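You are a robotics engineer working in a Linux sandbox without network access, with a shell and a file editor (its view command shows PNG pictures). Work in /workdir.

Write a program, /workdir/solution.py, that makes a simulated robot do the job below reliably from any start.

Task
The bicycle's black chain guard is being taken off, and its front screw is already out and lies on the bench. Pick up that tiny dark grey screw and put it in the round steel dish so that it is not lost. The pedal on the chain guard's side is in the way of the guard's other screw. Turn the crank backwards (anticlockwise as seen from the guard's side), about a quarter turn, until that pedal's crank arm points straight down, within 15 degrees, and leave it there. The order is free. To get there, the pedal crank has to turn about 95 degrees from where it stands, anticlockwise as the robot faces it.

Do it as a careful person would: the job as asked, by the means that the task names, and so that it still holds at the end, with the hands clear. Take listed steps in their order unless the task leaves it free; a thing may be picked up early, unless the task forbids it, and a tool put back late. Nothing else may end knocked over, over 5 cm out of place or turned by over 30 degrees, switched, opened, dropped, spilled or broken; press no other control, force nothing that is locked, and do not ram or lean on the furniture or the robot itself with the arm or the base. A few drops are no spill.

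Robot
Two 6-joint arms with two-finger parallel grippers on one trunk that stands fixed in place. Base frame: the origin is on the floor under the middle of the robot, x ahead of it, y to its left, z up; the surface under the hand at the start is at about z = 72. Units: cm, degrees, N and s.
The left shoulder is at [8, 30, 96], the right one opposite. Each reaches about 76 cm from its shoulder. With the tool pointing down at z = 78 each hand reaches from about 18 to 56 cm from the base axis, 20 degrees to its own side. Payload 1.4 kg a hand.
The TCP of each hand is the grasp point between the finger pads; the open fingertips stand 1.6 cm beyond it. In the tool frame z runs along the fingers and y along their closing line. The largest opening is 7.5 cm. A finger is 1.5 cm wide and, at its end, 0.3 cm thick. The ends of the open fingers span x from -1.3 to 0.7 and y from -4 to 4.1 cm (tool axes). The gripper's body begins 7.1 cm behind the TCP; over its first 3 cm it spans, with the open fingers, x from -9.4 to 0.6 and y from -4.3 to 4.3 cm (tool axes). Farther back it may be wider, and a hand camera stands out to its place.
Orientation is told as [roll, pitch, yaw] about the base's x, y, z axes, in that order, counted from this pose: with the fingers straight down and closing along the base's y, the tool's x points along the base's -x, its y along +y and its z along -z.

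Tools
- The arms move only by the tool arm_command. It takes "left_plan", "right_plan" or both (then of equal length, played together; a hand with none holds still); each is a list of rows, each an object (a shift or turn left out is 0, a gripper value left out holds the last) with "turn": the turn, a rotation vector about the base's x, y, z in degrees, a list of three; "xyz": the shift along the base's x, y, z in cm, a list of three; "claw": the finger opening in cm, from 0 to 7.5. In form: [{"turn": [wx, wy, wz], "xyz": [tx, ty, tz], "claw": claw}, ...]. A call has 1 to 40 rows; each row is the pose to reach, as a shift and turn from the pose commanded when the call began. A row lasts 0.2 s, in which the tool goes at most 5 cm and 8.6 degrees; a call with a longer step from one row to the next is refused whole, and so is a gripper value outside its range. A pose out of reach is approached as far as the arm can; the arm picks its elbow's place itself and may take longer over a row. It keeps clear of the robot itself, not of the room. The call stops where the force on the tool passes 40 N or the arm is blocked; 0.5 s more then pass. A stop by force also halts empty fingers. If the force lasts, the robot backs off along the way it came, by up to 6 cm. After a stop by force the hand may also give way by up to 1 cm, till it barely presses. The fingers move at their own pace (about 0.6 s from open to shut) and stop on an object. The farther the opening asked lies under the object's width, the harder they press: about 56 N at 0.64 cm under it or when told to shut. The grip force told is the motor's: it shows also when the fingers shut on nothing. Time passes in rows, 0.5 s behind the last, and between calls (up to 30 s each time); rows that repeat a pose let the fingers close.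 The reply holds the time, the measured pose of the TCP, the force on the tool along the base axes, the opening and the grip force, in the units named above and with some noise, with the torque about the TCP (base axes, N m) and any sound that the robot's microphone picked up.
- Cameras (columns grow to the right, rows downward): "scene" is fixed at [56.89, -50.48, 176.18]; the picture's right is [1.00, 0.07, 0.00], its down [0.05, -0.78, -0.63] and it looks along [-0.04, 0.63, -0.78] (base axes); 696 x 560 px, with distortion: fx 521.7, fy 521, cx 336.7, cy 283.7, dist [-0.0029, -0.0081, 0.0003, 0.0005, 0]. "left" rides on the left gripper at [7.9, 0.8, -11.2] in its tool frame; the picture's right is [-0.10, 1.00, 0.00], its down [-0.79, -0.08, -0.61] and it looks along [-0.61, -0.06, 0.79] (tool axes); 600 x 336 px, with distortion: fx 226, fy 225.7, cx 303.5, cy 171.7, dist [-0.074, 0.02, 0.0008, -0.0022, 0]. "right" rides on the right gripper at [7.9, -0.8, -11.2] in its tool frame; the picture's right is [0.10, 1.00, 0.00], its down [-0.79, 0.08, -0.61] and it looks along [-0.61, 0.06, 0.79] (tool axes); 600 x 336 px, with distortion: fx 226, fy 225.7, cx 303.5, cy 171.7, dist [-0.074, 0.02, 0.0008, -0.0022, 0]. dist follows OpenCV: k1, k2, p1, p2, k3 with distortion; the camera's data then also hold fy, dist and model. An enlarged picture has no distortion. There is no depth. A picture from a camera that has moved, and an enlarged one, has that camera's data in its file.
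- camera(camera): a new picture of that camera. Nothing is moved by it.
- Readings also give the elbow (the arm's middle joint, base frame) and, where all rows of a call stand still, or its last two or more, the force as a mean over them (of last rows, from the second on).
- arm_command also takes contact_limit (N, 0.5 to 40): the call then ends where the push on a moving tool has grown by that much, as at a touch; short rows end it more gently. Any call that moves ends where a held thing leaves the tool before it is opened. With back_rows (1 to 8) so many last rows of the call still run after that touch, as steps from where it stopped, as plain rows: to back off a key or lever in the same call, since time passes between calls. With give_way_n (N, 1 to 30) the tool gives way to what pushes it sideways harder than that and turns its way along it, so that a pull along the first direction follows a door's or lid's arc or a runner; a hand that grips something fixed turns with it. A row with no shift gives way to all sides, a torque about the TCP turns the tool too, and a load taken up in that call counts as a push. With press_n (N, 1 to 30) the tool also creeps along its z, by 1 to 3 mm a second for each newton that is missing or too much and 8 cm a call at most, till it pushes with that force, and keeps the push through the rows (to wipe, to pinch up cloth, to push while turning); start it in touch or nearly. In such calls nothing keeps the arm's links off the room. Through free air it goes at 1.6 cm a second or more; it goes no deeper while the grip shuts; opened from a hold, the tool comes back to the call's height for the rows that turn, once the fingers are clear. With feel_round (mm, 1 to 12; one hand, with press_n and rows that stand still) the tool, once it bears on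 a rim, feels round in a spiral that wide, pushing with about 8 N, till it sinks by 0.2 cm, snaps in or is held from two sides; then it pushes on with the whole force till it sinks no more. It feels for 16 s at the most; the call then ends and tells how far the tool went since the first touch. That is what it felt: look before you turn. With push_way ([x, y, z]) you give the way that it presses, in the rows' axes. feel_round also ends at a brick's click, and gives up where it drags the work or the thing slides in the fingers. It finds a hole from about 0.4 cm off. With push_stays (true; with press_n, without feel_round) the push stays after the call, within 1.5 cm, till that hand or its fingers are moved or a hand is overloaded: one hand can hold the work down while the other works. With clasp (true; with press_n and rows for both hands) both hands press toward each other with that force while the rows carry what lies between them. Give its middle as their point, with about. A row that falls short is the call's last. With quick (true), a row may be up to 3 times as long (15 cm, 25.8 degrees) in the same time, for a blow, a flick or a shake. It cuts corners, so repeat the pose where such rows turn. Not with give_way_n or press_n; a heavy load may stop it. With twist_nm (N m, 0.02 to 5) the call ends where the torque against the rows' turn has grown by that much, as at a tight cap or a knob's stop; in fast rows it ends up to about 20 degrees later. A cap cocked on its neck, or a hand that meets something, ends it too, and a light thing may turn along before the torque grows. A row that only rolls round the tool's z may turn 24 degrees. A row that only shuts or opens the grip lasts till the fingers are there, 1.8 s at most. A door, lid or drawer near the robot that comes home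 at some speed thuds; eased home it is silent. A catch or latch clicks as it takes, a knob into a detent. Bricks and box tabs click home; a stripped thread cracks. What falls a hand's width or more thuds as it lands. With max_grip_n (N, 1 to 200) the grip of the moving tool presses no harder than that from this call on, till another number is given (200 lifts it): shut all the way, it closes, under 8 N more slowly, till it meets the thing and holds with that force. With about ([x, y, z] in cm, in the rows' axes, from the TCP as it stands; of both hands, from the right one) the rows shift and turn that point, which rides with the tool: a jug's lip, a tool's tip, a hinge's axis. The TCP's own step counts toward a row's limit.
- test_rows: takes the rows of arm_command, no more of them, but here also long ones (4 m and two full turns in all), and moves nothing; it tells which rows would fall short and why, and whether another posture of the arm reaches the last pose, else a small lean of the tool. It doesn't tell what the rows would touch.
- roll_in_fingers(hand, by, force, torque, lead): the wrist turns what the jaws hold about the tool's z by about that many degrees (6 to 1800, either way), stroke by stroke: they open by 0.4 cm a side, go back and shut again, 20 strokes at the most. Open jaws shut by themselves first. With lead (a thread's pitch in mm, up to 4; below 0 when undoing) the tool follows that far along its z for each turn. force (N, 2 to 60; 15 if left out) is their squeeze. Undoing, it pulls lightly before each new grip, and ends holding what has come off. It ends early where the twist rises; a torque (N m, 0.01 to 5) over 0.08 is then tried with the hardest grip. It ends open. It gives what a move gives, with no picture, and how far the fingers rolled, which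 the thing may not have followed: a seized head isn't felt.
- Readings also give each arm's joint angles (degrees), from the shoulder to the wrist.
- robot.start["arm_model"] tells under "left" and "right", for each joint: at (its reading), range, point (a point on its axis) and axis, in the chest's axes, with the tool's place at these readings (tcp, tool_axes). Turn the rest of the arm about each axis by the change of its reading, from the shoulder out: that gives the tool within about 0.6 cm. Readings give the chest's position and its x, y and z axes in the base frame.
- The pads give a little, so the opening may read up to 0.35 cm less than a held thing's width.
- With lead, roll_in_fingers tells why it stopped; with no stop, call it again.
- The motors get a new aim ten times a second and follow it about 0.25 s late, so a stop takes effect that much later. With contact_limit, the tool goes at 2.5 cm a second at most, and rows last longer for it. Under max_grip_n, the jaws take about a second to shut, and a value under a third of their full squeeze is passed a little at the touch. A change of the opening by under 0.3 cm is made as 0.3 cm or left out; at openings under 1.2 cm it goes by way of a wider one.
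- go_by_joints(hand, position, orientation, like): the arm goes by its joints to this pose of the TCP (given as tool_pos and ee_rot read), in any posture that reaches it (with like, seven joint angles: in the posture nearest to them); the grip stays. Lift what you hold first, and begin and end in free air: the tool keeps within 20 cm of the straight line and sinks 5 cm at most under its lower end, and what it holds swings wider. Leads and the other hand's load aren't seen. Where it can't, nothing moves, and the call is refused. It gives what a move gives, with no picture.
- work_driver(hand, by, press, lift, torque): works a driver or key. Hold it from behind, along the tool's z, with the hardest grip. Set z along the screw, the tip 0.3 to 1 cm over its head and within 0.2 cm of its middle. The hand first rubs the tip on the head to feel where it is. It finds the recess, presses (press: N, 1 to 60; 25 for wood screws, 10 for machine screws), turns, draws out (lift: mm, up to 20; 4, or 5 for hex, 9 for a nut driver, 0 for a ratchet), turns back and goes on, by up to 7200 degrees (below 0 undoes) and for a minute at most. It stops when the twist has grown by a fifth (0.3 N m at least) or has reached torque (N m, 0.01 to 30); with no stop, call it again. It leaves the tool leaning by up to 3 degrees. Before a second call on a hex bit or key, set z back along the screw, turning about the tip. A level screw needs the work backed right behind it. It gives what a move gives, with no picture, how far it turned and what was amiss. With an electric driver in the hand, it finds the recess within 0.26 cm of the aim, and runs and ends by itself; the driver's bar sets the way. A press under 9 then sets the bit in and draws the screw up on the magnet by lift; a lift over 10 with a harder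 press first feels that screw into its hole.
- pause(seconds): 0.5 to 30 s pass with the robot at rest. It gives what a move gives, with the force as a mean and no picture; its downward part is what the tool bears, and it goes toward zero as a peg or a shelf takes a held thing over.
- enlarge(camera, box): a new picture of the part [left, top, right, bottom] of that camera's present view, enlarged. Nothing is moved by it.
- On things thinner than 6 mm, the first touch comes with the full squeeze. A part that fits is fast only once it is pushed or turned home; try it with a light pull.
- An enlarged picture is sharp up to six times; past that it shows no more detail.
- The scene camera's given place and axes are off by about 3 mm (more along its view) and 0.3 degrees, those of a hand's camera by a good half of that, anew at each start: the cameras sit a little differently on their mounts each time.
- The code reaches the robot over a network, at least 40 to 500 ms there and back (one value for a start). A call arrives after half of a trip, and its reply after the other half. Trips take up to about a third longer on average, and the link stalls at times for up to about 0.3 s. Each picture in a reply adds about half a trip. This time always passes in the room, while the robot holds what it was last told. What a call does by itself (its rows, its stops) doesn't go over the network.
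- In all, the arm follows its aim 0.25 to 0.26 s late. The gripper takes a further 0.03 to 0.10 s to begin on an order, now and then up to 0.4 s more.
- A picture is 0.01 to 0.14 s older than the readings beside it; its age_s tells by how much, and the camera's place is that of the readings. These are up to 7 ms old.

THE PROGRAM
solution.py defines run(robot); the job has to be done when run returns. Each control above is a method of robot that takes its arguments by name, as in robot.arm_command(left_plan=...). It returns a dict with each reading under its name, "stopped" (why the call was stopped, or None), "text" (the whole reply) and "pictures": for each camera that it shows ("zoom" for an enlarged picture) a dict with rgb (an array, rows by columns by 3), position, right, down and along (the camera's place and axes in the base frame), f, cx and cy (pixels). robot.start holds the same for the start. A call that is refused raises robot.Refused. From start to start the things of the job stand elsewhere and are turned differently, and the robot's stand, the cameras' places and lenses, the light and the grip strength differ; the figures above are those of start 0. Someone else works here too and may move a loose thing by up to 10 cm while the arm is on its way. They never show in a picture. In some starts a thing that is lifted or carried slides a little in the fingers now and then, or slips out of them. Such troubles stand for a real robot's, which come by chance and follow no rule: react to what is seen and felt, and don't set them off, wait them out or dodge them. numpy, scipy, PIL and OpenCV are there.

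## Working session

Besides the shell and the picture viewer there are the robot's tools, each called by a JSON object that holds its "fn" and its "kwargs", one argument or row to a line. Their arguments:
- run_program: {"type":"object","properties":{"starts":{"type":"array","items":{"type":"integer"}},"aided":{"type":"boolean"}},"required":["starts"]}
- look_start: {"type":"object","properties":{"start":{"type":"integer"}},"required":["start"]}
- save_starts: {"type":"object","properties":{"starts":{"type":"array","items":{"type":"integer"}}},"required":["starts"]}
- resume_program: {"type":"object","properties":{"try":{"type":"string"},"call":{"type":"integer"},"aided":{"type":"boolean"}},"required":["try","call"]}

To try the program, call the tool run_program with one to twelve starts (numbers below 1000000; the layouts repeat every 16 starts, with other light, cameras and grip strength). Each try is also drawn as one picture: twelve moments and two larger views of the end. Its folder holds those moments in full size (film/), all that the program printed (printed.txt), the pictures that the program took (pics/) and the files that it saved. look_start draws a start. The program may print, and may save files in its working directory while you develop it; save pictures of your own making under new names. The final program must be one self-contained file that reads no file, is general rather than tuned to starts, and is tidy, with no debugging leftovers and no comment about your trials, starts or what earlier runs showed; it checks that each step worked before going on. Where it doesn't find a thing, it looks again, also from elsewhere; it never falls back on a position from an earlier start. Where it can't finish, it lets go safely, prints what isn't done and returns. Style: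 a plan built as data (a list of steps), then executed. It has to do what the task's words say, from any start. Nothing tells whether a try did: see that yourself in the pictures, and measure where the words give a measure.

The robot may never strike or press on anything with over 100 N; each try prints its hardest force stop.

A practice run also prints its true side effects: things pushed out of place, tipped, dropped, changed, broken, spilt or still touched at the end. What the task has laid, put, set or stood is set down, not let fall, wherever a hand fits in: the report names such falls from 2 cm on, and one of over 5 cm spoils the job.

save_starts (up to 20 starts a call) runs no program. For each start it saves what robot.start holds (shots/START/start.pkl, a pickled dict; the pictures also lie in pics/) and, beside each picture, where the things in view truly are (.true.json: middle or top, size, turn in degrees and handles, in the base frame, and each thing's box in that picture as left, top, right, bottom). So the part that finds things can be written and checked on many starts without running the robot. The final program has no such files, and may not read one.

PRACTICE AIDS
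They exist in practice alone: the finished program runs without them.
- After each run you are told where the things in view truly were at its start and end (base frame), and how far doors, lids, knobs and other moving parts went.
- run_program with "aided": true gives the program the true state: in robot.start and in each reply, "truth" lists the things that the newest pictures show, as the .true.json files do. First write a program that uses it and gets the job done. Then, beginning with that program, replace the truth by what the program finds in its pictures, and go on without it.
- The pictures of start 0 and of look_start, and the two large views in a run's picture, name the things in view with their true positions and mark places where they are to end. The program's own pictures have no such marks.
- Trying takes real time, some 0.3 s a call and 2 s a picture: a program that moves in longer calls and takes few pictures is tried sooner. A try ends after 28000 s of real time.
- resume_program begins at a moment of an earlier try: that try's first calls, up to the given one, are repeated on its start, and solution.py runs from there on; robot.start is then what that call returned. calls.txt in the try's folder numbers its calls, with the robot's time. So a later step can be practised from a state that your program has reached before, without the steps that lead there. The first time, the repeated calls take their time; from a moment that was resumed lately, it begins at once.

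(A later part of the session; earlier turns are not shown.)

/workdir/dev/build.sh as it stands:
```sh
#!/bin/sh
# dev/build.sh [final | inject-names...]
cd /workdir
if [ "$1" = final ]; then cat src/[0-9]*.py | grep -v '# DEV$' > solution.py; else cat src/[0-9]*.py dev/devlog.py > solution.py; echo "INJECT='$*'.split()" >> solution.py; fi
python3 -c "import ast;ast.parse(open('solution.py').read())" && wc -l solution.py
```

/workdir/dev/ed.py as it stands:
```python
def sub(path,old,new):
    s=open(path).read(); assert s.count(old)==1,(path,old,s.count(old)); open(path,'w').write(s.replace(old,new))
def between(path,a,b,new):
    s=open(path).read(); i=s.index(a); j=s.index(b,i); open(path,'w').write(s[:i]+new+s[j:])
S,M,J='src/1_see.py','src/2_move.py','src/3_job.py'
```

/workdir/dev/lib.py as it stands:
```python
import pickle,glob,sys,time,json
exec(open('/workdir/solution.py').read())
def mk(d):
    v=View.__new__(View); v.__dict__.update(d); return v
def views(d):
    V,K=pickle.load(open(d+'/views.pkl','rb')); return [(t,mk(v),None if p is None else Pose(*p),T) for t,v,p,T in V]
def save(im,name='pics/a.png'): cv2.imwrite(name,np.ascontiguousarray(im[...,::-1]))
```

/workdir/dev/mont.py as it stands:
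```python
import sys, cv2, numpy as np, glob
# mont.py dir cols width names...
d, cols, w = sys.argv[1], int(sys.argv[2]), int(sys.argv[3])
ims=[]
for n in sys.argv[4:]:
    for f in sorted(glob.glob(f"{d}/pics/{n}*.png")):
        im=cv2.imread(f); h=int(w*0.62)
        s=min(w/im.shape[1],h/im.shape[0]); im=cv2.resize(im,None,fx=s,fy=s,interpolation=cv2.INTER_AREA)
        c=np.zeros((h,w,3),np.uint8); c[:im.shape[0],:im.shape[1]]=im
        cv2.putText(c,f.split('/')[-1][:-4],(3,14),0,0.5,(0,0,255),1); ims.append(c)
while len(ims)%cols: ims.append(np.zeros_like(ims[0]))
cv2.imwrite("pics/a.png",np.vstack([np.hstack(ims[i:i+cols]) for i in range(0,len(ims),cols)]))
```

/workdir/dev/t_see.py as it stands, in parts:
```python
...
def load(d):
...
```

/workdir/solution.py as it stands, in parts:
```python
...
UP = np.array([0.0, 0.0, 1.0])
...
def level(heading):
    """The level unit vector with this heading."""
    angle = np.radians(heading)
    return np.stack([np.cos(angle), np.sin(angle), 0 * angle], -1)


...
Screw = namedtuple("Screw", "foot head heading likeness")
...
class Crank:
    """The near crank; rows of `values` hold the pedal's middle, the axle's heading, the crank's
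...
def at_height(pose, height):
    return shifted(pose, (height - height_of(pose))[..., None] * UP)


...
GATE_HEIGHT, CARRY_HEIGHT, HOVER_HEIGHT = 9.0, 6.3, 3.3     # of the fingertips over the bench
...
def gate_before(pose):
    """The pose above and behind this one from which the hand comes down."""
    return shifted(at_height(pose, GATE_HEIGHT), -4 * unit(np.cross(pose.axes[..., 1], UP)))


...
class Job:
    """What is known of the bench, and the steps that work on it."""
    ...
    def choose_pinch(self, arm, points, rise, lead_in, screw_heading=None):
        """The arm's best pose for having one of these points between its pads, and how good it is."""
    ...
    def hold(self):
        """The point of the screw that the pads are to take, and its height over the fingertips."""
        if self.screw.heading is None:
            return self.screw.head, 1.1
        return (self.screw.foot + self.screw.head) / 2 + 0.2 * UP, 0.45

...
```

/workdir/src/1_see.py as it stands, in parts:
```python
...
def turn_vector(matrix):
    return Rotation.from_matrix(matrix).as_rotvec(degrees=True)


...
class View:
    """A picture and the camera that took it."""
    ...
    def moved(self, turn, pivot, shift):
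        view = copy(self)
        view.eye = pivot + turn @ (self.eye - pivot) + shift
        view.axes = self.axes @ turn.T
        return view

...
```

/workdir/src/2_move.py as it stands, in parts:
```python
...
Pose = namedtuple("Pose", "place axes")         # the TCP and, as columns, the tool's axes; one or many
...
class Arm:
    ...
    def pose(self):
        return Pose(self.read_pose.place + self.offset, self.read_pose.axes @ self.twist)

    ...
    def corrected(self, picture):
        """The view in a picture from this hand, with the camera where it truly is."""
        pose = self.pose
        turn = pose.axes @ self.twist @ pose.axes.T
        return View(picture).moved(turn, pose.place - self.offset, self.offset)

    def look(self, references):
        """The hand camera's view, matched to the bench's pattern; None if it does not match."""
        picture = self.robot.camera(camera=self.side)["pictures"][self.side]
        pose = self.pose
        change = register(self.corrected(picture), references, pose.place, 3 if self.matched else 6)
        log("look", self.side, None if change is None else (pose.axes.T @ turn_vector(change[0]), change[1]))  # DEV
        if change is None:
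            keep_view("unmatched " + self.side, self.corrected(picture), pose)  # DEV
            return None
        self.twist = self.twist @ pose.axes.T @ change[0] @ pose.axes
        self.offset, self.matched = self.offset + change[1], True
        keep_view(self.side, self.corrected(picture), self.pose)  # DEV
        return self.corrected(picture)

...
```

View /workdir/pics/a.png

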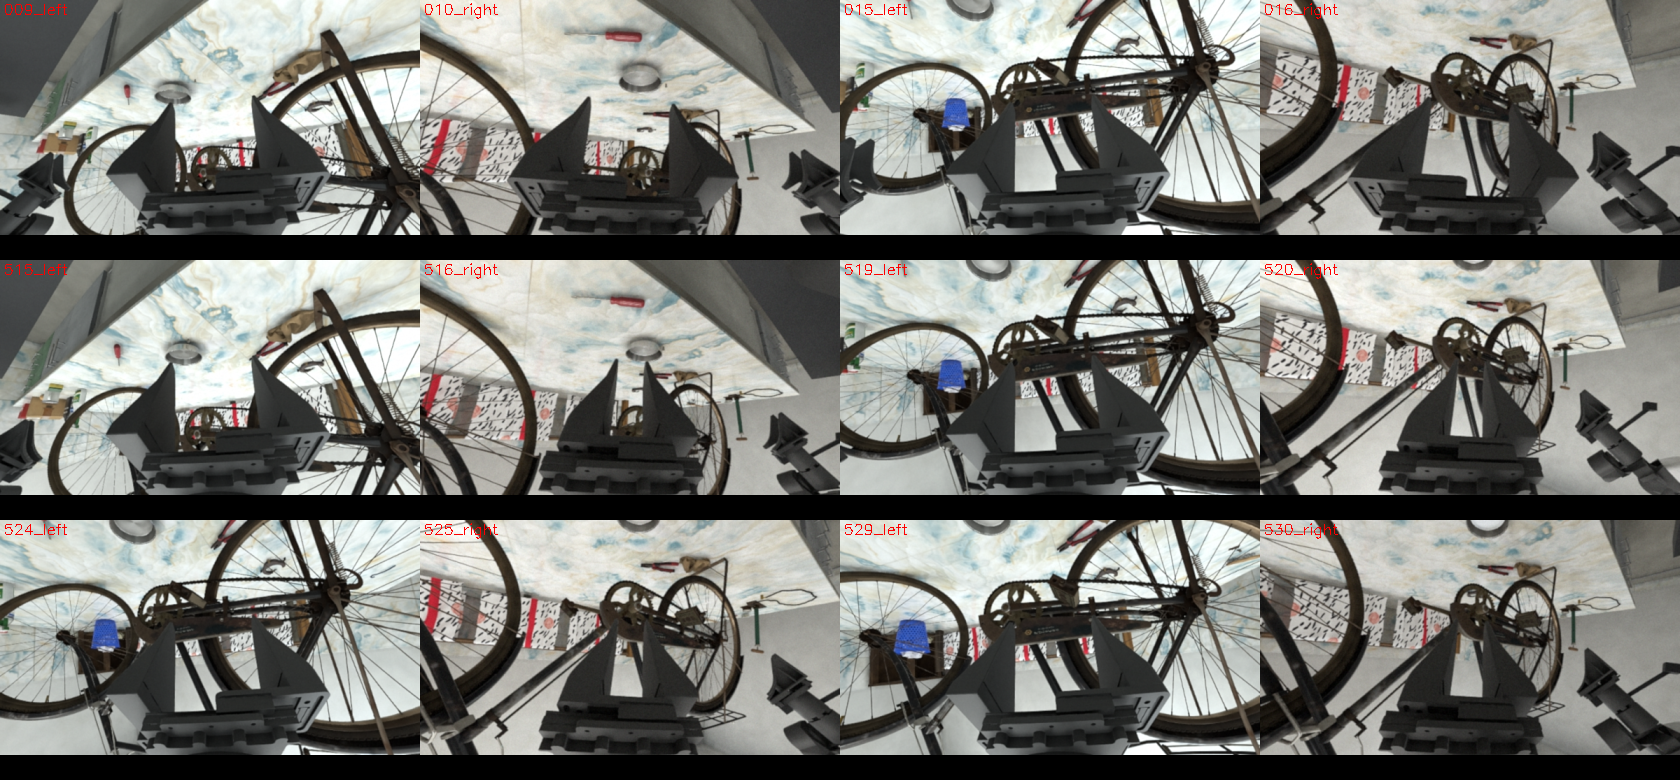

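```bash
cd /workdir; dev/build.sh; cat dev/devlog.py; cat runs/016_start90052/pics/380_right.json; cat > dev/t_replay.py <<'EOF'
import sys,glob,json
exec(open('/workdir/dev/lib.py').read())
log=lambda *a: None
d=sys.argv[1]
def pic(f):
    j=json.load(open(f[:-4]+'.json')); j['rgb']=cv2.imread(f)[...,::-1]; return j
files=sorted(glob.glob(d+'/pics/*.png'))
start={s:pic(f'{d}/pics/000_{s}.png') for s in ('left','right')}
class R: pass
def read_pose(side,p):
    sg=1 if side=='left' else -1
    A=np.array([[-0.10*sg,1,0],[-0.79,-0.08*sg,-0.61],[-0.61,-0.06*sg,0.79]]); u,_,v=np.linalg.svd(A); A=u@v
    W=np.array([p['right'],p['down'],p['along']]); axes=W.T@A
    return Pose(np.array(p['position'])-axes@[7.9,0.8*sg,-11.2],axes)
class FA(Arm):
    def __init__(s,side): s.side=side; s.twist,s.offset,s.matched=np.eye(3),np.zeros(3),False; s.robot=s
    read_pose=property(lambda s:s.rp)
    def camera(s,camera): return {'pictures':{camera:s.p}}
arms={s:FA(s) for s in start}
refs=[]; pend=[]; state=0
for f in files[3:]:
    n=f.split('/')[-1][:-4]; k=n[4:]
    if k=='scene': refs=[View(pic(f))]; state=1; pend=[]; print('--- map')
    elif k=='zoom':
        if state==1 and len(refs)<3: refs.append(View(pic(f)))
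    else:
        a=arms[k]; a.p=pic(f); a.rp=read_pose(k,a.p)
        v=a.look(refs)
        print(n, 'ok  ' if v else 'NONE', np.round(a.rp.place), 'offset',np.round(a.offset,2),'twist',np.round(turn_vector(a.twist),1),flush=True)
        if state==1:
            if v: pend.append(v)
            if k=='right': refs=pend+refs; state=0
EOF
python3 dev/t_replay.py runs/016_start90052 2>&1 | tee /tmp/rep.txt | head -150
```

```text
1136 solution.py
import numpy as np, pickle, traceback
np.set_printoptions(precision=2, suppress=True, linewidth=220)
LOG=[]; KEPT=[]; VIEWS=[]; TRUTH={}
def _f(a):
    if isinstance(a,(float,np.floating)): return f"{a:.2f}"
    if isinstance(a,(list,tuple)): return "["+" ".join(_f(b) for b in a)+"]"
    return " ".join(str(a).split())
def log(*a): LOG.append(" ".join(_f(x) for x in a))
def keep_picture(im): KEPT.append(im); LOG[-1]+=f" #k{len(KEPT)-1}"
def keep_view(tag,view,pose):
    VIEWS.append((tag,dict(view.__dict__),None if pose is None else tuple(pose),dict(TRUTH))); LOG.append(f"  view {len(VIEWS)-1} {tag}")
def log_truth(robot,name,value,fresh=False):
    if fresh and TRUTH: robot.camera(camera='scene')
    if name in TRUTH: log("TRUTH",name,"error",np.array(value)-TRUTH[name]['centre'],"true",TRUTH[name]['centre'],TRUTH[name].get('tilt',''))
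MOVES=[]
def log_move(a):
    r=a.readings; h=a.side; p=a.pose
    MOVES.append((h,tuple(a.aim),tuple(a.read_pose),r[h+'_joint angles'],len(LOG)))
    log(" ",h[0],f"{r['t']:.0f}",p.place,"toe",(p.place+p.axes@TOE)[2]-BENCH_Z,"lag",a.aim.place-a.read_pose.place,"F",np.round(r[h+'_wrist_force']).astype(int),"w",a.opening,r['stopped'] or "",[(k,v) for k,v in r.items() if 'sound' in k] or "")
class _Spy:
    def __init__(s,r): s._r=r; s.Refused=r.Refused; s.start=r.start; s._see(r.start)
    def _see(s,d):
        for t in d.get('truth') or []: TRUTH[t['name']]=t
    def __getattr__(s,n):
        def f(**k):
            d=getattr(s._r,n)(**k); s._see(d); return d
        return f
if 'run' in globals():
    _run=run
    def run(robot):
        try: _run(_Spy(robot))
        except Exception: LOG.append(traceback.format_exc()); print(LOG[-1][-900:])
        open('log.txt','w').write('\n'.join(LOG)); pickle.dump((VIEWS,KEPT),open('views.pkl','wb')); pickle.dump((MOVES,robot.start['arm_model']),open('moves.pkl','wb'))
INJECT=[]
def inject(job,where):
    if INJECT and INJECT[0]==where:
        INJECT.pop(0); log("INJECT",where)
        if where in('lift','carry'):
            job.arm.set_fingers(2.0); job.arm.set_fingers(0,force=7)
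        return True
{"position": [21.29, -29.77, 124.01], "right": [-0.6505, 0.7515, -0.1099], "down": [0.0052, 0.1491, 0.9888], "along": [0.7595, 0.6426, -0.1009], "f": 226.0, "cx": 303.5, "cy": 171.7, "fy": 225.7, "dist": [-0.074, 0.02, 0.0008, -0.0022, 0], "model": "radial", "age_s": 0.043}--- map
009_left ok   [ 24.  30. 100.] offset [-0.72 -0.31 -0.23] twist [ 1.6 -0.3 -0.1]
010_right ok   [ 24. -30. 100.] offset [-0.8   0.18 -0.32] twist [-0.4 -0.2  2.6]
015_left ok   [ 33.  26. 121.] offset [-0.98  0.06 -0.54] twist [1.3 0.8 0.1]
016_right ok   [ 33. -20. 121.] offset [-0.91  0.05 -0.38] twist [0.  0.4 2.4]
023_left ok   [ 25.  30. 101.] offset [-0.65 -0.3  -0.33] twist [ 1.6 -0.1 -0. ]
024_right ok   [ 25. -30. 101.] offset [-0.85  0.15 -0.35] twist [-0.4 -0.2  2.5]
046_right ok   [49.  2. 84.] offset [-0.65 -0.5  -0.67] twist [0.7 0.3 2. ]
051_right ok   [52.  4. 79.] offset [-0.82 -0.35 -0.71] twist [0.8 0.3 1.7]
--- map
065_left ok   [ 33.  16. 104.] offset [-0.98  0.32 -0.52] twist [0.5 1.  0.7]
066_right NONE [ 33. -16. 105.] offset [-0.82 -0.35 -0.71] twist [0.8 0.3 1.7]
070_left ok   [ 34.  32. 120.] offset [-0.82  0.34 -1.17] twist [ 1.7 -0.3 -0.2]
071_right NONE [ 33. -16. 121.] offset [-0.82 -0.35 -0.71] twist [0.8 0.3 1.7]
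079_left ok   [ 33.  16. 105.] offset [-0.4   1.15 -1.9 ] twist [0.7 0.3 1. ]
080_right ok   [ 33. -16. 105.] offset [-1.21  0.12 -1.75] twist [ 1.2 -0.4  2.1]
094_left NONE [ 34.  34. 102.] offset [-0.4   1.15 -1.9 ] twist [0.7 0.3 1. ]
095_right NONE [ 34. -34. 102.] offset [-1.21  0.12 -1.75] twist [ 1.2 -0.4  2.1]
107_left NONE [ 25.  30. 100.] offset [-0.4   1.15 -1.9 ] twist [0.7 0.3 1. ]
108_right NONE [ 25. -30. 100.] offset [-1.21  0.12 -1.75] twist [ 1.2 -0.4  2.1]
--- map
130_left NONE [ 34.  34. 102.] offset [-0.4   1.15 -1.9 ] twist [0.7 0.3 1. ]
131_right NONE [ 34. -34. 102.] offset [-1.21  0.12 -1.75] twist [ 1.2 -0.4  2.1]
135_left NONE [ 33.  18. 120.] offset [-0.4   1.15 -1.9 ] twist [0.7 0.3 1. ]
136_right NONE [ 34. -25. 120.] offset [-1.21  0.12 -1.75] twist [ 1.2 -0.4  2.1]
143_left NONE [ 34.  34. 103.] offset [-0.4   1.15 -1.9 ] twist [0.7 0.3 1. ]
144_right NONE [ 34. -34. 103.] offset [-1.21  0.12 -1.75] twist [ 1.2 -0.4  2.1]
155_left NONE [ 25.  31. 100.] offset [-0.4   1.15 -1.9 ] twist [0.7 0.3 1. ]
156_right NONE [ 25. -30. 101.] offset [-1.21  0.12 -1.75] twist [ 1.2 -0.4  2.1]
173_left NONE [ 33.  16. 104.] offset [-0.4   1.15 -1.9 ] twist [0.7 0.3 1. ]
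174_right NONE [ 33. -16. 104.] offset [-1.21  0.12 -1.75] twist [ 1.2 -0.4  2.1]
--- map
192_left NONE [ 25.  30. 100.] offset [-0.4   1.15 -1.9 ] twist [0.7 0.3 1. ]
193_right NONE [ 25. -30. 101.] offset [-1.21  0.12 -1.75] twist [ 1.2 -0.4  2.1]
197_left NONE [ 33.  26. 121.] offset [-0.4   1.15 -1.9 ] twist [0.7 0.3 1. ]
198_right NONE [ 33. -20. 121.] offset [-1.21  0.12 -1.75] twist [ 1.2 -0.4  2.1]
205_left NONE [ 25.  30. 101.] offset [-0.4   1.15 -1.9 ] twist [0.7 0.3 1. ]
206_right NONE [ 25. -30. 101.] offset [-1.21  0.12 -1.75] twist [ 1.2 -0.4  2.1]
223_left NONE [ 33.  16. 104.] offset [-0.4   1.15 -1.9 ] twist [0.7 0.3 1. ]
224_right NONE [ 33. -16. 104.] offset [-1.21  0.12 -1.75] twist [ 1.2 -0.4  2.1]
237_left NONE [ 34.  34. 102.] offset [-0.4   1.15 -1.9 ] twist [0.7 0.3 1. ]
238_right NONE [ 34. -34. 102.] offset [-1.21  0.12 -1.75] twist [ 1.2 -0.4  2.1]
--- map
254_left NONE [ 33.  17. 104.] offset [-0.4   1.15 -1.9 ] twist [0.7 0.3 1. ]
255_right NONE [ 33. -16. 104.] offset [-1.21  0.12 -1.75] twist [ 1.2 -0.4  2.1]
258_left NONE [ 34.  32. 120.] offset [-0.4   1.15 -1.9 ] twist [0.7 0.3 1. ]
259_right NONE [ 33. -16. 121.] offset [-1.21  0.12 -1.75] twist [ 1.2 -0.4  2.1]
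266_left NONE [ 33.  16. 105.] offset [-0.4   1.15 -1.9 ] twist [0.7 0.3 1. ]
267_right NONE [ 33. -16. 105.] offset [-1.21  0.12 -1.75] twist [ 1.2 -0.4  2.1]
280_left NONE [ 34.  34. 102.] offset [-0.4   1.15 -1.9 ] twist [0.7 0.3 1. ]
281_right NONE [ 34. -34. 102.] offset [-1.21  0.12 -1.75] twist [ 1.2 -0.4  2.1]
292_left NONE [ 25.  30. 100.] offset [-0.4   1.15 -1.9 ] twist [0.7 0.3 1. ]
293_right NONE [ 25. -30. 100.] offset [-1.21  0.12 -1.75] twist [ 1.2 -0.4  2.1]
--- map
315_left NONE [ 34.  34. 102.] offset [-0.4   1.15 -1.9 ] twist [0.7 0.3 1. ]
316_right NONE [ 34. -34. 102.] offset [-1.21  0.12 -1.75] twist [ 1.2 -0.4  2.1]
319_left NONE [ 33.  18. 120.] offset [-0.4   1.15 -1.9 ] twist [0.7 0.3 1. ]
320_right NONE [ 34. -25. 120.] offset [-1.21  0.12 -1.75] twist [ 1.2 -0.4  2.1]
327_left NONE [ 34.  34. 103.] offset [-0.4   1.15 -1.9 ] twist [0.7 0.3 1. ]
328_right NONE [ 34. -34. 103.] offset [-1.21  0.12 -1.75] twist [ 1.2 -0.4  2.1]
338_left NONE [ 25.  30. 100.] offset [-0.4   1.15 -1.9 ] twist [0.7 0.3 1. ]
339_right NONE [ 25. -30. 100.] offset [-1.21  0.12 -1.75] twist [ 1.2 -0.4  2.1]
356_left NONE [ 33.  16. 104.] offset [-0.4   1.15 -1.9 ] twist [0.7 0.3 1. ]
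357_right NONE [ 33. -16. 105.] offset [-1.21  0.12 -1.75] twist [ 1.2 -0.4  2.1]
--- map
375_left NONE [ 25.  30. 101.] offset [-0.4   1.15 -1.9 ] twist [0.7 0.3 1. ]
376_right NONE [ 24. -30. 101.] offset [-1.21  0.12 -1.75] twist [ 1.2 -0.4  2.1]
379_left NONE [ 33.  26. 121.] offset [-0.4   1.15 -1.9 ] twist [0.7 0.3 1. ]
380_right NONE [ 32. -21. 122.] offset [-1.21  0.12 -1.75] twist [ 1.2 -0.4  2.1]
387_left NONE [ 25.  30. 102.] offset [-0.4   1.15 -1.9 ] twist [0.7 0.3 1. ]
388_right NONE [ 23. -33. 101.] offset [-1.21  0.12 -1.75] twist [ 1.2 -0.4  2.1]
396_left NONE [ 34.  15. 104.] offset [-0.4   1.15 -1.9 ] twist [0.7 0.3 1. ]
397_right NONE [ 31. -19. 105.] offset [-1.21  0.12 -1.75] twist [ 1.2 -0.4  2.1]
403_left NONE [ 34.  33. 102.] offset [-0.4   1.15 -1.9 ] twist [0.7 0.3 1. ]
404_right NONE [ 31. -37. 103.] offset [-1.21  0.12 -1.75] twist [ 1.2 -0.4  2.1]
--- map
416_left NONE [ 33.  15. 104.] offset [-0.4   1.15 -1.9 ] twist [0.7 0.3 1. ]
417_right NONE [ 30. -19. 105.] offset [-1.21  0.12 -1.75] twist [ 1.2 -0.4  2.1]
420_left NONE [ 35.  31. 120.] offset [-0.4   1.15 -1.9 ] twist [0.7 0.3 1. ]
421_right NONE [ 31. -19. 121.] offset [-1.21  0.12 -1.75] twist [ 1.2 -0.4  2.1]
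425_left NONE [ 34.  17. 120.] offset [-0.4   1.15 -1.9 ] twist [0.7 0.3 1. ]
426_right NONE [ 32. -28. 121.] offset [-1.21  0.12 -1.75] twist [ 1.2 -0.4  2.1]
430_left NONE [ 34.  25. 121.] offset [-0.4   1.15 -1.9 ] twist [0.7 0.3 1. ]
431_right NONE [ 31. -23. 122.] offset [-1.21  0.12 -1.75] twist [ 1.2 -0.4  2.1]
--- map
441_left NONE [ 25.  29. 101.] offset [-0.4   1.15 -1.9 ] twist [0.7 0.3 1. ]
442_right NONE [ 23. -33. 101.] offset [-1.21  0.12 -1.75] twist [ 1.2 -0.4  2.1]
445_left NONE [ 34.  26. 121.] offset [-0.4   1.15 -1.9 ] twist [0.7 0.3 1. ]
446_right NONE [ 30. -23. 122.] offset [-1.21  0.12 -1.75] twist [ 1.2 -0.4  2.1]
450_left NONE [ 35.  31. 121.] offset [-0.4   1.15 -1.9 ] twist [0.7 0.3 1. ]
451_right NONE [ 30. -19. 121.] offset [-1.21  0.12 -1.75] twist [ 1.2 -0.4  2.1]
455_left NONE [ 33.  17. 120.] offset [-0.4   1.15 -1.9 ] twist [0.7 0.3 1. ]
456_right NONE [ 32. -28. 121.] offset [-1.21  0.12 -1.75] twist [ 1.2 -0.4  2.1]
--- map
466_left NONE [ 33.  16. 104.] offset [-0.4   1.15 -1.9 ] twist [0.7 0.3 1. ]
467_right NONE [ 30. -19. 105.] offset [-1.21  0.12 -1.75] twist [ 1.2 -0.4  2.1]
470_left NONE [ 35.  31. 120.] offset [-0.4   1.15 -1.9 ] twist [0.7 0.3 1. ]
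471_right NONE [ 30. -19. 121.] offset [-1.21  0.12 -1.75] twist [ 1.2 -0.4  2.1]
475_left NONE [ 34.  17. 120.] offset [-0.4   1.15 -1.9 ] twist [0.7 0.3 1. ]
476_right NONE [ 32. -28. 121.] offset [-1.21  0.12 -1.75] twist [ 1.2 -0.4  2.1]
480_left NONE [ 34.  25. 121.] offset [-0.4   1.15 -1.9 ] twist [0.7 0.3 1. ]
481_right NONE [ 30. -23. 122.] offset [-1.21  0.12 -1.75] twist [ 1.2 -0.4  2.1]
--- map
491_left NONE [ 34.  33. 102.] offset [-0.4   1.15 -1.9 ] twist [0.7 0.3 1. ]
492_right NONE [ 32. -37. 103.] offset [-1.21  0.12 -1.75] twist [ 1.2 -0.4  2.1]
495_left NONE [ 33.  17. 120.] offset [-0.4   1.15 -1.9 ] twist [0.7 0.3 1. ]
496_right NONE [ 32. -28. 121.] offset [-1.21  0.12 -1.75] twist [ 1.2 -0.4  2.1]
500_left NONE [ 34.  25. 121.] offset [-0.4   1.15 -1.9 ] twist [0.7 0.3 1. ]
501_right NONE [ 30. -23. 122.] offset [-1.21  0.12 -1.75] twist [ 1.2 -0.4  2.1]
505_left NONE [ 34.  31. 121.] offset [-0.4   1.15 -1.9 ] twist [0.7 0.3 1. ]
506_right NONE [ 31. -19. 121.] offset [-1.21  0.12 -1.75] twist [ 1.2 -0.4  2.1]
--- map
515_left NONE [ 25.  29. 101.] offset [-0.4   1.15 -1.9 ] twist [0.7 0.3 1. ]
516_right NONE [ 23. -33. 101.] offset [-1.21  0.12 -1.75] twist [ 1.2 -0.4  2.1]
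519_left NONE [ 34.  25. 121.] offset [-0.4   1.15 -1.9 ] twist [0.7 0.3 1. ]
520_right NONE [ 31. -23. 122.] offset [-1.21  0.12 -1.75] twist [ 1.2 -0.4  2.1]
524_left NONE [ 35.  31. 121.] offset [-0.4   1.15 -1.9 ] twist [0.7 0.3 1. ]
525_right NONE [ 30. -19. 121.] offset [-1.21  0.12 -1.75] twist [ 1.2 -0.4  2.1]
529_left NONE [ 33.  17. 120.] offset [-0.4   1.15 -1.9 ] twist [0.7 0.3 1. ]
530_right NONE [ 32. -28. 121.] offset [-1.21  0.12 -1.75] twist [ 1.2 -0.4  2.1]
```

```bash
cd /workdir; python3 - <<'EOF'
import cv2,json
for n in ['004_scene','005_zoom','009_left','059_scene','060_zoom','061_zoom','065_left','066_right','094_left','376_right']:
    im=cv2.imread(f'runs/016_start90052/pics/{n}.png'); j=json.load(open(f'runs/016_start90052/pics/{n}.json')); print(n,im.shape,j['f'],j['cx'],j['position'],j['along'],j.get('age_s'))
EOF
python3 dev/mont.py runs/016_start90052 3 560 004 005 006 059 060 061 065 066 094
```

```text
004_scene (560, 696, 3) 505.4 336.7 [51.97, -64.53, 159.52] [-0.1149, 0.7862, -0.6071] 0.07
005_zoom (562, 696, 3) 740.6 218.4 [51.97, -64.53, 159.52] [-0.1149, 0.7862, -0.6071] 0.08
009_left (336, 600, 3) 226.0 303.5 [13.39, 37.21, 104.73] [0.798, -0.524, -0.2978] 0.038
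059_scene (560, 696, 3) 505.4 336.7 [51.97, -64.53, 159.52] [-0.1149, 0.7862, -0.6071] 0.068
060_zoom (562, 696, 3) 740.6 218.4 [51.97, -64.53, 159.52] [-0.1149, 0.7862, -0.6071] 0.072
061_zoom (562, 696, 3) 1117.9 150.0 [51.97, -64.53, 159.52] [-0.1149, 0.7862, -0.6071] 0.046
065_left (336, 600, 3) 226.0 303.5 [20.93, 19.01, 111.04] [0.8668, -0.1978, -0.4578] 0.047
066_right (336, 600, 3) 226.0 303.5 [21.01, -18.96, 111.31] [0.8571, 0.2442, -0.4537] 0.029
094_left (336, 600, 3) 226.0 303.5 [23.06, 37.33, 109.73] [0.817, -0.2569, -0.5163] 0.051
376_right (336, 600, 3) 226.0 303.5 [13.83, -37.64, 105.62] [0.7854, 0.543, -0.2972] 0.025
```

View /workdir/pics/a.png

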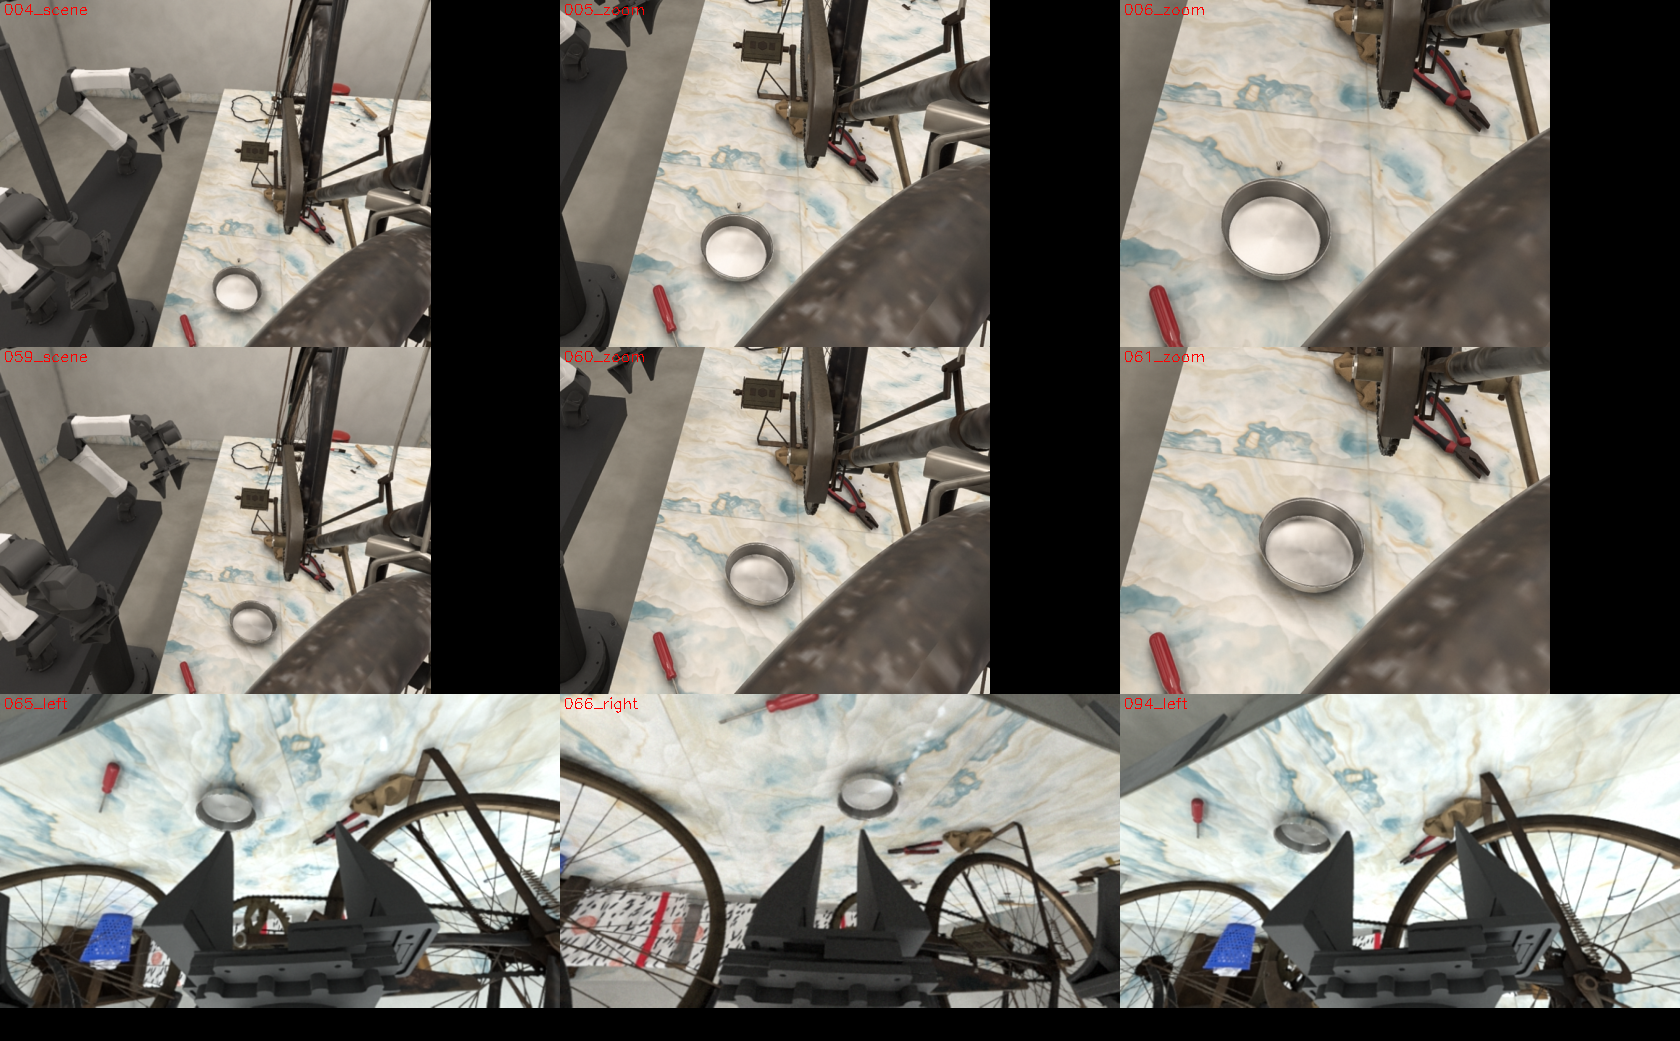

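```bash
cd /workdir; python3 - <<'EOF'
exec(open('dev/ed.py').read())
sub(M,"""        pose = self.pose
        turn = pose.axes @ self.twist @ pose.axes.T
        return View(picture).moved(turn, pose.place - self.offset, self.offset)
""","""        read = self.read_pose
        return View(picture).moved(read.axes @ self.twist @ read.axes.T, read.place, self.offset)
""")
sub(M,"self.twist = self.twist @ pose.axes.T @ change[0] @ pose.axes","self.twist = self.read_pose.axes.T @ change[0] @ pose.axes")
EOF
dev/build.sh; python3 - <<'EOF'
# the old update with exact inputs: how the rounding error grows
import numpy as np
from scipy.spatial.transform import Rotation as R
T=np.eye(3); rng=np.random.default_rng(0)
for n in range(1,37):
    A=R.random(random_state=n).as_matrix()@T; C=R.from_rotvec(rng.normal(size=3)*0.01).as_matrix(); T=T@A.T@C@A
    if n%4==0: print(n, np.abs(T.T@T-np.eye(3)).max())
EOF
python3 dev/t_replay.py runs/016_start90052 2>&1 > /tmp/rep.txt; grep -c NONE /tmp/rep.txt; tail -32 /tmp/rep.txt; ls runs/016_start90052/pics/*_right.png | xargs -n1 basename | grep -n 376
```

```text
1135 solution.py
4 1.2212453270876722e-14
8 9.821032875834135e-13
12 7.934009005339249e-11
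16 6.510749273047622e-09
20 5.313927753380909e-07
24 4.318506666933786e-05
28 0.0034859797489621425
32 0.3262101973846929
36 18230472072.0322
0
446_right ok   [ 30. -23. 122.] offset [-1.5   0.06 -0.24] twist [ 0.3 -0.1  2.3]
450_left ok   [ 35.  31. 121.] offset [-1.32  0.14 -0.78] twist [ 1.6  0.  -0.2]
451_right ok   [ 30. -19. 121.] offset [-1.42  0.16 -0.32] twist [0.3 0.  1.9]
455_left ok   [ 33.  17. 120.] offset [-1.47  0.35 -0.78] twist [0.5 0.8 1. ]
456_right ok   [ 32. -28. 121.] offset [-1.5   0.02 -0.12] twist [-0.1 -0.3  2.3]
--- map
466_left ok   [ 33.  16. 104.] offset [-1.1   0.16 -0.27] twist [0.2 1.2 0.7]
467_right ok   [ 30. -19. 105.] offset [-0.84  0.09 -0.37] twist [0.3 0.1 2.3]
470_left ok   [ 35.  31. 120.] offset [-0.93 -0.15 -0.63] twist [ 1.6  0.3 -0.1]
471_right ok   [ 30. -19. 121.] offset [-1.23  0.21 -0.46] twist [0.1 0.1 1.9]
475_left ok   [ 34.  17. 120.] offset [-1.21  0.16 -0.56] twist [0.6 1.2 1.2]
476_right ok   [ 32. -28. 121.] offset [-1.31  0.13 -0.37] twist [-0.2 -0.2  2.5]
480_left ok   [ 34.  25. 121.] offset [-1.1  -0.08 -0.65] twist [1.3 0.8 0.3]
481_right ok   [ 30. -23. 122.] offset [-1.37  0.15 -0.42] twist [ 0.2 -0.   2.4]
--- map
491_left ok   [ 34.  33. 102.] offset [-0.88 -0.27 -0.08] twist [1.6 0.5 0.1]
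492_right ok   [ 32. -37. 103.] offset [-0.94  0.19 -0.24] twist [-0.4 -0.3  2.7]
495_left ok   [ 33.  17. 120.] offset [-1.14  0.18 -0.54] twist [0.5 1.3 1.1]
496_right ok   [ 32. -28. 121.] offset [-1.12 -0.04 -0.34] twist [-0.1 -0.2  2.7]
500_left ok   [ 34.  25. 121.] offset [-1.16  0.05 -0.54] twist [1.2 0.9 0.3]
501_right ok   [ 30. -23. 122.] offset [-1.23  0.15 -0.51] twist [ 0.1 -0.   2.4]
505_left ok   [ 34.  31. 121.] offset [-1.07 -0.15 -0.61] twist [ 1.6  0.3 -0.1]
506_right ok   [ 31. -19. 121.] offset [-1.13  0.16 -0.48] twist [0.1 0.1 2. ]
--- map
515_left ok   [ 25.  29. 101.] offset [-0.85 -0.19 -0.26] twist [ 1.4  0.  -0.2]
516_right ok   [ 23. -33. 101.] offset [-1.    0.27 -0.33] twist [-0.3 -0.7  2.6]
519_left ok   [ 34.  25. 121.] offset [-1.26  0.17 -0.7 ] twist [1.2 0.6 0.1]
520_right ok   [ 31. -23. 122.] offset [-1.37  0.06 -0.38] twist [ 0.2 -0.1  2.4]
524_left ok   [ 35.  31. 121.] offset [-1.31  0.01 -0.71] twist [ 1.6  0.1 -0.1]
525_right ok   [ 30. -19. 121.] offset [-1.35  0.19 -0.37] twist [0.3 0.1 2. ]
529_left ok   [ 33.  17. 120.] offset [-1.43  0.18 -0.73] twist [0.5 1.  1. ]
530_right ok   [ 32. -28. 121.] offset [-1.4   0.07 -0.22] twist [-0.2 -0.3  2.5]
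32:376_right.png
```

```bash
cd /workdir; cat dev/t_map.py; python3 - <<'EOF'
import json,glob,numpy as np
for s in range(16):
    T={}
    for f in glob.glob(f'shots/{s}/pics/*.true.json'):
        j=json.load(open(f))
        for t in (j if isinstance(j,list) else j.get('things',j.get('truth',[]))): T[t['name']]=t
    g=lambda n: np.array(T[n]['centre']) if n in T else np.full(3,np.nan)
    sc,d,p=g('front guard screw'),g('steel parts dish'),g('right pedal')
    print(s,sc,d,'dist %.1f'%np.linalg.norm((sc-d)[:2]),'pedal',p,'driver',g('flat screwdriver'))
EOF
```

```text
import json,pickle,sys,time
exec(open('solution.py').read())
from multiprocessing import Pool
class R: pass
r=R(); r.start=pickle.load(open('shots/9/start.pkl','rb'))
P=np.array([float(a) for a in sys.argv[2:5]])
def cell(a):
    x,y=a; j=Job(r); j.crank=Crank(np.r_[P,0,4.3,38]); s=''
    if sys.argv[1]=='dish':
        j.dish=np.array([x,y,72.])
        for arm in j.arms:
            st=at_height(Pose(np.array([x-8,y+6*arm.sign,80.]),aimed(0,30)),CARRY_HEIGHT)
            st=at_height(Pose(np.array([min(x-8,52),y+6*arm.sign,80.]),aimed(0,30)),CARRY_HEIGHT)
            s+=arm.side[0] if j.choose_landing(arm,st)[1]>-np.inf else '.'
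    else:
        j.dish=np.array([50,-50 if y>-25 else 10,72.]); f=np.array([x,y,72.]); j.screw=Screw(f,f+1.3*UP,None,1) if sys.argv[1]=='stand' else Screw(f,f+.45*UP,0,1)
        point,rise=j.hold()
        for arm in j.arms:
            s+=arm.side[0] if j.choose_pinch(arm,[point],rise,lambda poses:[arm.rest,gate_before(poses),at_height(poses,HOVER_HEIGHT)])[1]>-np.inf else '.'
    return s
xs=np.arange(78,35,-3); ys=np.arange(20,-36,-5)
res=Pool(4).map(cell,[(x,y) for x in xs for y in ys])
print('   ',' '.join(f'{y:3d}' for y in ys))
for i,x in enumerate(xs): print(x,' ',' '.join(f'{s:>3}' for s in res[i*len(ys):(i+1)*len(ys)]))
0 [59.3  2.3 72.7] [ 62.1 -12.5  74.1] dist 15.1 pedal [ 59.8  18.  107.1] driver [ 48.4 -39.6  73.1]
1 [60.3 -5.8 72.7] [ 63.8 -21.6  74.1] dist 16.2 pedal [ 59.8  23.  107.1] driver [ 48.4 -42.7  73.1]
2 [63.6 -6.9 72.7] [ 70.2 -21.1  74.1] dist 15.7 pedal [ 64.8  18.  107.1] driver [ 65.7 -42.6  73.1]
3 [57.5  5.4 72.7] [ 63.7 -13.1  74.1] dist 19.5 pedal [ 54.8  23.  107.1] driver [ 48.7 -37.6  73.1]
4 [53.1  3.1 72.7] [53.3 -9.2 74.1] dist 12.3 pedal [ 54.8  18.  107.1] driver [ 43.4 -27.4  73.1]
5 [55.5  3.3 72.7] [ 49.5 -16.   74.1] dist 20.2 pedal [ 54.8  13.  107.1] driver [ 43.4 -37.9  73.1]
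6 [ 46.3 -12.4  72.7] [ 44.  -32.4  74.1] dist 20.1 pedal [ 54.8  18.  107.1] driver [ 43.4 -55.2  73.1]
7 [60.5  5.7 72.7] [ 49.7 -17.1  74.1] dist 25.2 pedal [ 59.8  18.  107.1] driver [ 48.4 -38.6  73.1]
8 [52.8 -3.  72.7] [ 63.8 -16.8  74.1] dist 17.6 pedal [ 59.8  23.  107.1] driver [ 48.4 -41.5  73.1]
9 [59.5 -0.9 72.7] [ 66.9 -16.4  74.1] dist 17.2 pedal [ 64.8  18.  107.1] driver [ 53.4 -38.3  73.1]
10 [61.6  3.9 72.7] [ 47.  -16.2  74.1] dist 24.8 pedal [ 59.8  18.  107.1] driver [ 48.4 -39.5  73.1]
11 [54.7  4.5 72.7] [ 53.2 -11.9  74.1] dist 16.5 pedal [ 54.8  13.  107.1] driver [ 43.4 -33.5  73.1]
12 [55.7 -8.6 72.7] [ 50.5 -19.1  74.1] dist 11.7 pedal [ 59.8  23.  107.1] driver [ 48.4 -43.6  73.1]
13 [66.7 -3.3 72.7] [ 53.  -23.9  74.1] dist 24.7 pedal [ 59.8  13.  107.1] driver [ 59.  -47.6  73.1]
14 [55.1  7.7 72.7] [46.3 -9.4 74.1] dist 19.2 pedal [ 59.8  18.  107.1] driver [ 48.4 -30.9  73.1]
15 [64.3 -2.2 72.7] [ 65.9 -21.7  74.1] dist 19.6 pedal [ 59.8  18.  107.1] driver [ 52.2 -42.6  73.1]
```

```bash
cd /workdir; for d in runs/*; do if [ -f $d/log.txt ]; then python3 - $d <<'EOF'
import sys,re,numpy as np
L=open(sys.argv[1]+'/log.txt').read().split('\n')
D=[tuple(map(float,l.split()[1:3])) for l in L if l.startswith('dish ')]
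if D and np.hypot(D[0][0]-D[-1][0],D[0][1]-D[-1][1])>1.5:
    st=[l for l in L if l.startswith('STEP') or l.startswith('dish ')]
    for i,l in enumerate(st):
        if l.startswith('dish ') and np.hypot(float(l.split()[1])-D[0][0],float(l.split()[2])-D[0][1])>1.5:
            step=[s for s in st[:i] if s.startswith('STEP')][-1]; break
    print(sys.argv[1],D[0],D[-1],'%.1f'%np.hypot(D[0][0]-D[-1][0],D[0][1]-D[-1][1]),step)
EOF
fi; done; ls runs | tr '\n' ' '; grep -l "moved" runs/*/printed.txt
```

```text
runs/012_start28 (50.2, -19.4) (57.6, -25.6) 9.7 STEP carry_screw
runs/013_start36 (53.0, -8.8) (44.6, -9.4) 8.4 STEP approach_screw
runs/015_start104 (63.4, -16.6) (67.8, -13.0) 5.7 STEP straddle_screw
002_start0 003_start0 003_start4 003_start9 004_start9 005_start2 006_start0 006_start1 006_start10 006_start11 006_start13 006_start14 006_start15 006_start3 006_start5 006_start6 006_start7 006_start8 007_start0 008_start13 008_start14 008_start6 009_start17 009_start18 009_start19 009_start20 009_start23 009_start24 010_start19 011_start19 012_start21 012_start25 012_start26 012_start27 012_start28 012_start31 012_start35 013_start32 013_start33 013_start34 013_start36 014_start37 014_start38 014_start39 015_start104 015_start105 015_start106 015_start107 015_start108 015_start109 015_start110 015_start111 015_start112 015_start113 015_start114 015_start115 016_start123461 016_start17201 016_start250006 016_start33410 016_start371239 016_start480008 016_start48067 016_start5000 016_start612345 016_start777002 016_start90052 016_start905003 runs/013_start36/printed.txt
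runs/015_start104/printed.txt
runs/016_start90052/printed.txt
```

```bash
cd /workdir; cat > dev/t_near.py <<'EOF'
import json,pickle,sys,time
exec(open('solution.py').read())
from multiprocessing import Pool
class R: pass
r=R(); r.start=pickle.load(open('shots/9/start.pkl','rb'))
f=np.array([float(sys.argv[1]),float(sys.argv[2]),72.]); P=np.array([float(a) for a in sys.argv[3:6]])
def cell(a):
    dist,hd=a; j=Job(r); j.crank=Crank(np.r_[P,0,4.3,38]); s=''
    j.dish=f+dist*level(hd); j.screw=Screw(f,f+1.3*UP,None,1)
    point,rise=j.hold()
    for arm in j.arms:
        s+=arm.side[0] if j.choose_pinch(arm,[point],rise,lambda poses:[arm.rest,gate_before(poses),at_height(poses,HOVER_HEIGHT)])[1]>-np.inf else '.'
    return s
ds=[7.5,8,8.5,9,9.5,10,11,12,13,14]; hs=np.arange(-180,1,15)
res=Pool(4).map(cell,[(x,y) for x in ds for y in hs])
print('    ',' '.join(f'{y:4d}' for y in hs))
for i,x in enumerate(ds): print(f'{x:4}',' '.join(f'{s:>4}' for s in res[i*len(hs):(i+1)*len(hs)]))
EOF
python3 dev/t_near.py 53.1 3.1 54.8 18 107.1; python3 dev/t_near.py 63.6 -6.9 64.8 18 107.1;  python3 dev/t_near.py 55.7 -8.6 59.8 23 107.1; nproc
```

```text
     -180 -165 -150 -135 -120 -105  -90  -75  -60  -45  -30  -15    0
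 7.5   ..   ..   ..   ..   ..   ..   ..   ..   ..   ..   ..   ..   ..
   8   ..   ..   ..   ..   ..   ..   ..   ..   ..   ..   ..   ..   ..
 8.5   ..   ..   ..   ..   ..   ..   ..   ..   ..   ..   ..   ..   ..
   9   ..   ..   ..   ..   ..   ..   ..   ..   l.   l.   lr   lr   lr
 9.5   l.   ..   ..   ..   ..   ..   ..   l.   l.   lr   lr   lr   lr
  10   lr   l.   lr   lr   .r   l.   l.   lr   lr   lr   lr   lr   lr
  11   lr   lr   lr   lr   lr   lr   lr   lr   lr   lr   lr   lr   lr
  12   lr   lr   lr   lr   lr   lr   lr   lr   lr   lr   lr   lr   lr
  13   lr   lr   lr   lr   lr   lr   lr   lr   lr   lr   lr   lr   lr
  14   lr   lr   lr   lr   lr   lr   lr   lr   lr   lr   lr   lr   lr
     -180 -165 -150 -135 -120 -105  -90  -75  -60  -45  -30  -15    0
 7.5   ..   ..   ..   ..   ..   ..   ..   ..   ..   ..   ..   ..   ..
   8   ..   ..   ..   ..   ..   ..   ..   ..   ..   ..   ..   ..   ..
 8.5   ..   ..   ..   ..   ..   ..   ..   ..   ..   ..   ..   ..   ..
   9   ..   ..   ..   ..   ..   ..   ..   ..   ..   l.   lr   lr   .r
 9.5   ..   ..   ..   ..   ..   ..   ..   l.   l.   lr   lr   lr   lr
  10   ..   ..   ..   ..   ..   ..   l.   lr   lr   lr   lr   lr   lr
  11   .r   .r   lr   lr   lr   lr   lr   lr   lr   lr   lr   lr   lr
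  12   .r   lr   lr   lr   lr   lr   lr   lr   lr   lr   lr   lr   lr
  13   lr   lr   lr   lr   lr   lr   lr   lr   lr   lr   lr   lr   lr
  14   lr   lr   lr   lr   lr   lr   lr   lr   lr   lr   lr   lr   lr
     -180 -165 -150 -135 -120 -105  -90  -75  -60  -45  -30  -15    0
 7.5   ..   ..   ..   ..   ..   ..   ..   ..   ..   ..   ..   ..   ..
   8   ..   ..   ..   ..   ..   ..   ..   ..   ..   ..   ..   ..   ..
 8.5   ..   ..   ..   ..   ..   ..   ..   ..   ..   ..   ..   ..   ..
   9   ..   ..   ..   ..   ..   ..   l.   l.   lr   lr   lr   lr   lr
 9.5   .r   .r   .r   .r   ..   l.   l.   lr   lr   lr   lr   lr   lr
  10   .r   .r   .r   lr   lr   lr   lr   lr   lr   lr   lr   lr   lr
  11   lr   lr   lr   lr   lr   lr   lr   lr   lr   lr   lr   lr   lr
  12   lr   lr   lr   lr   lr   lr   lr   lr   lr   lr   lr   lr   lr
  13   lr   lr   lr   lr   lr   lr   lr   lr   lr   lr   lr   lr   lr
  14   lr   lr   lr   lr   lr   lr   lr   lr   lr   lr   lr   lr   lr
2
```

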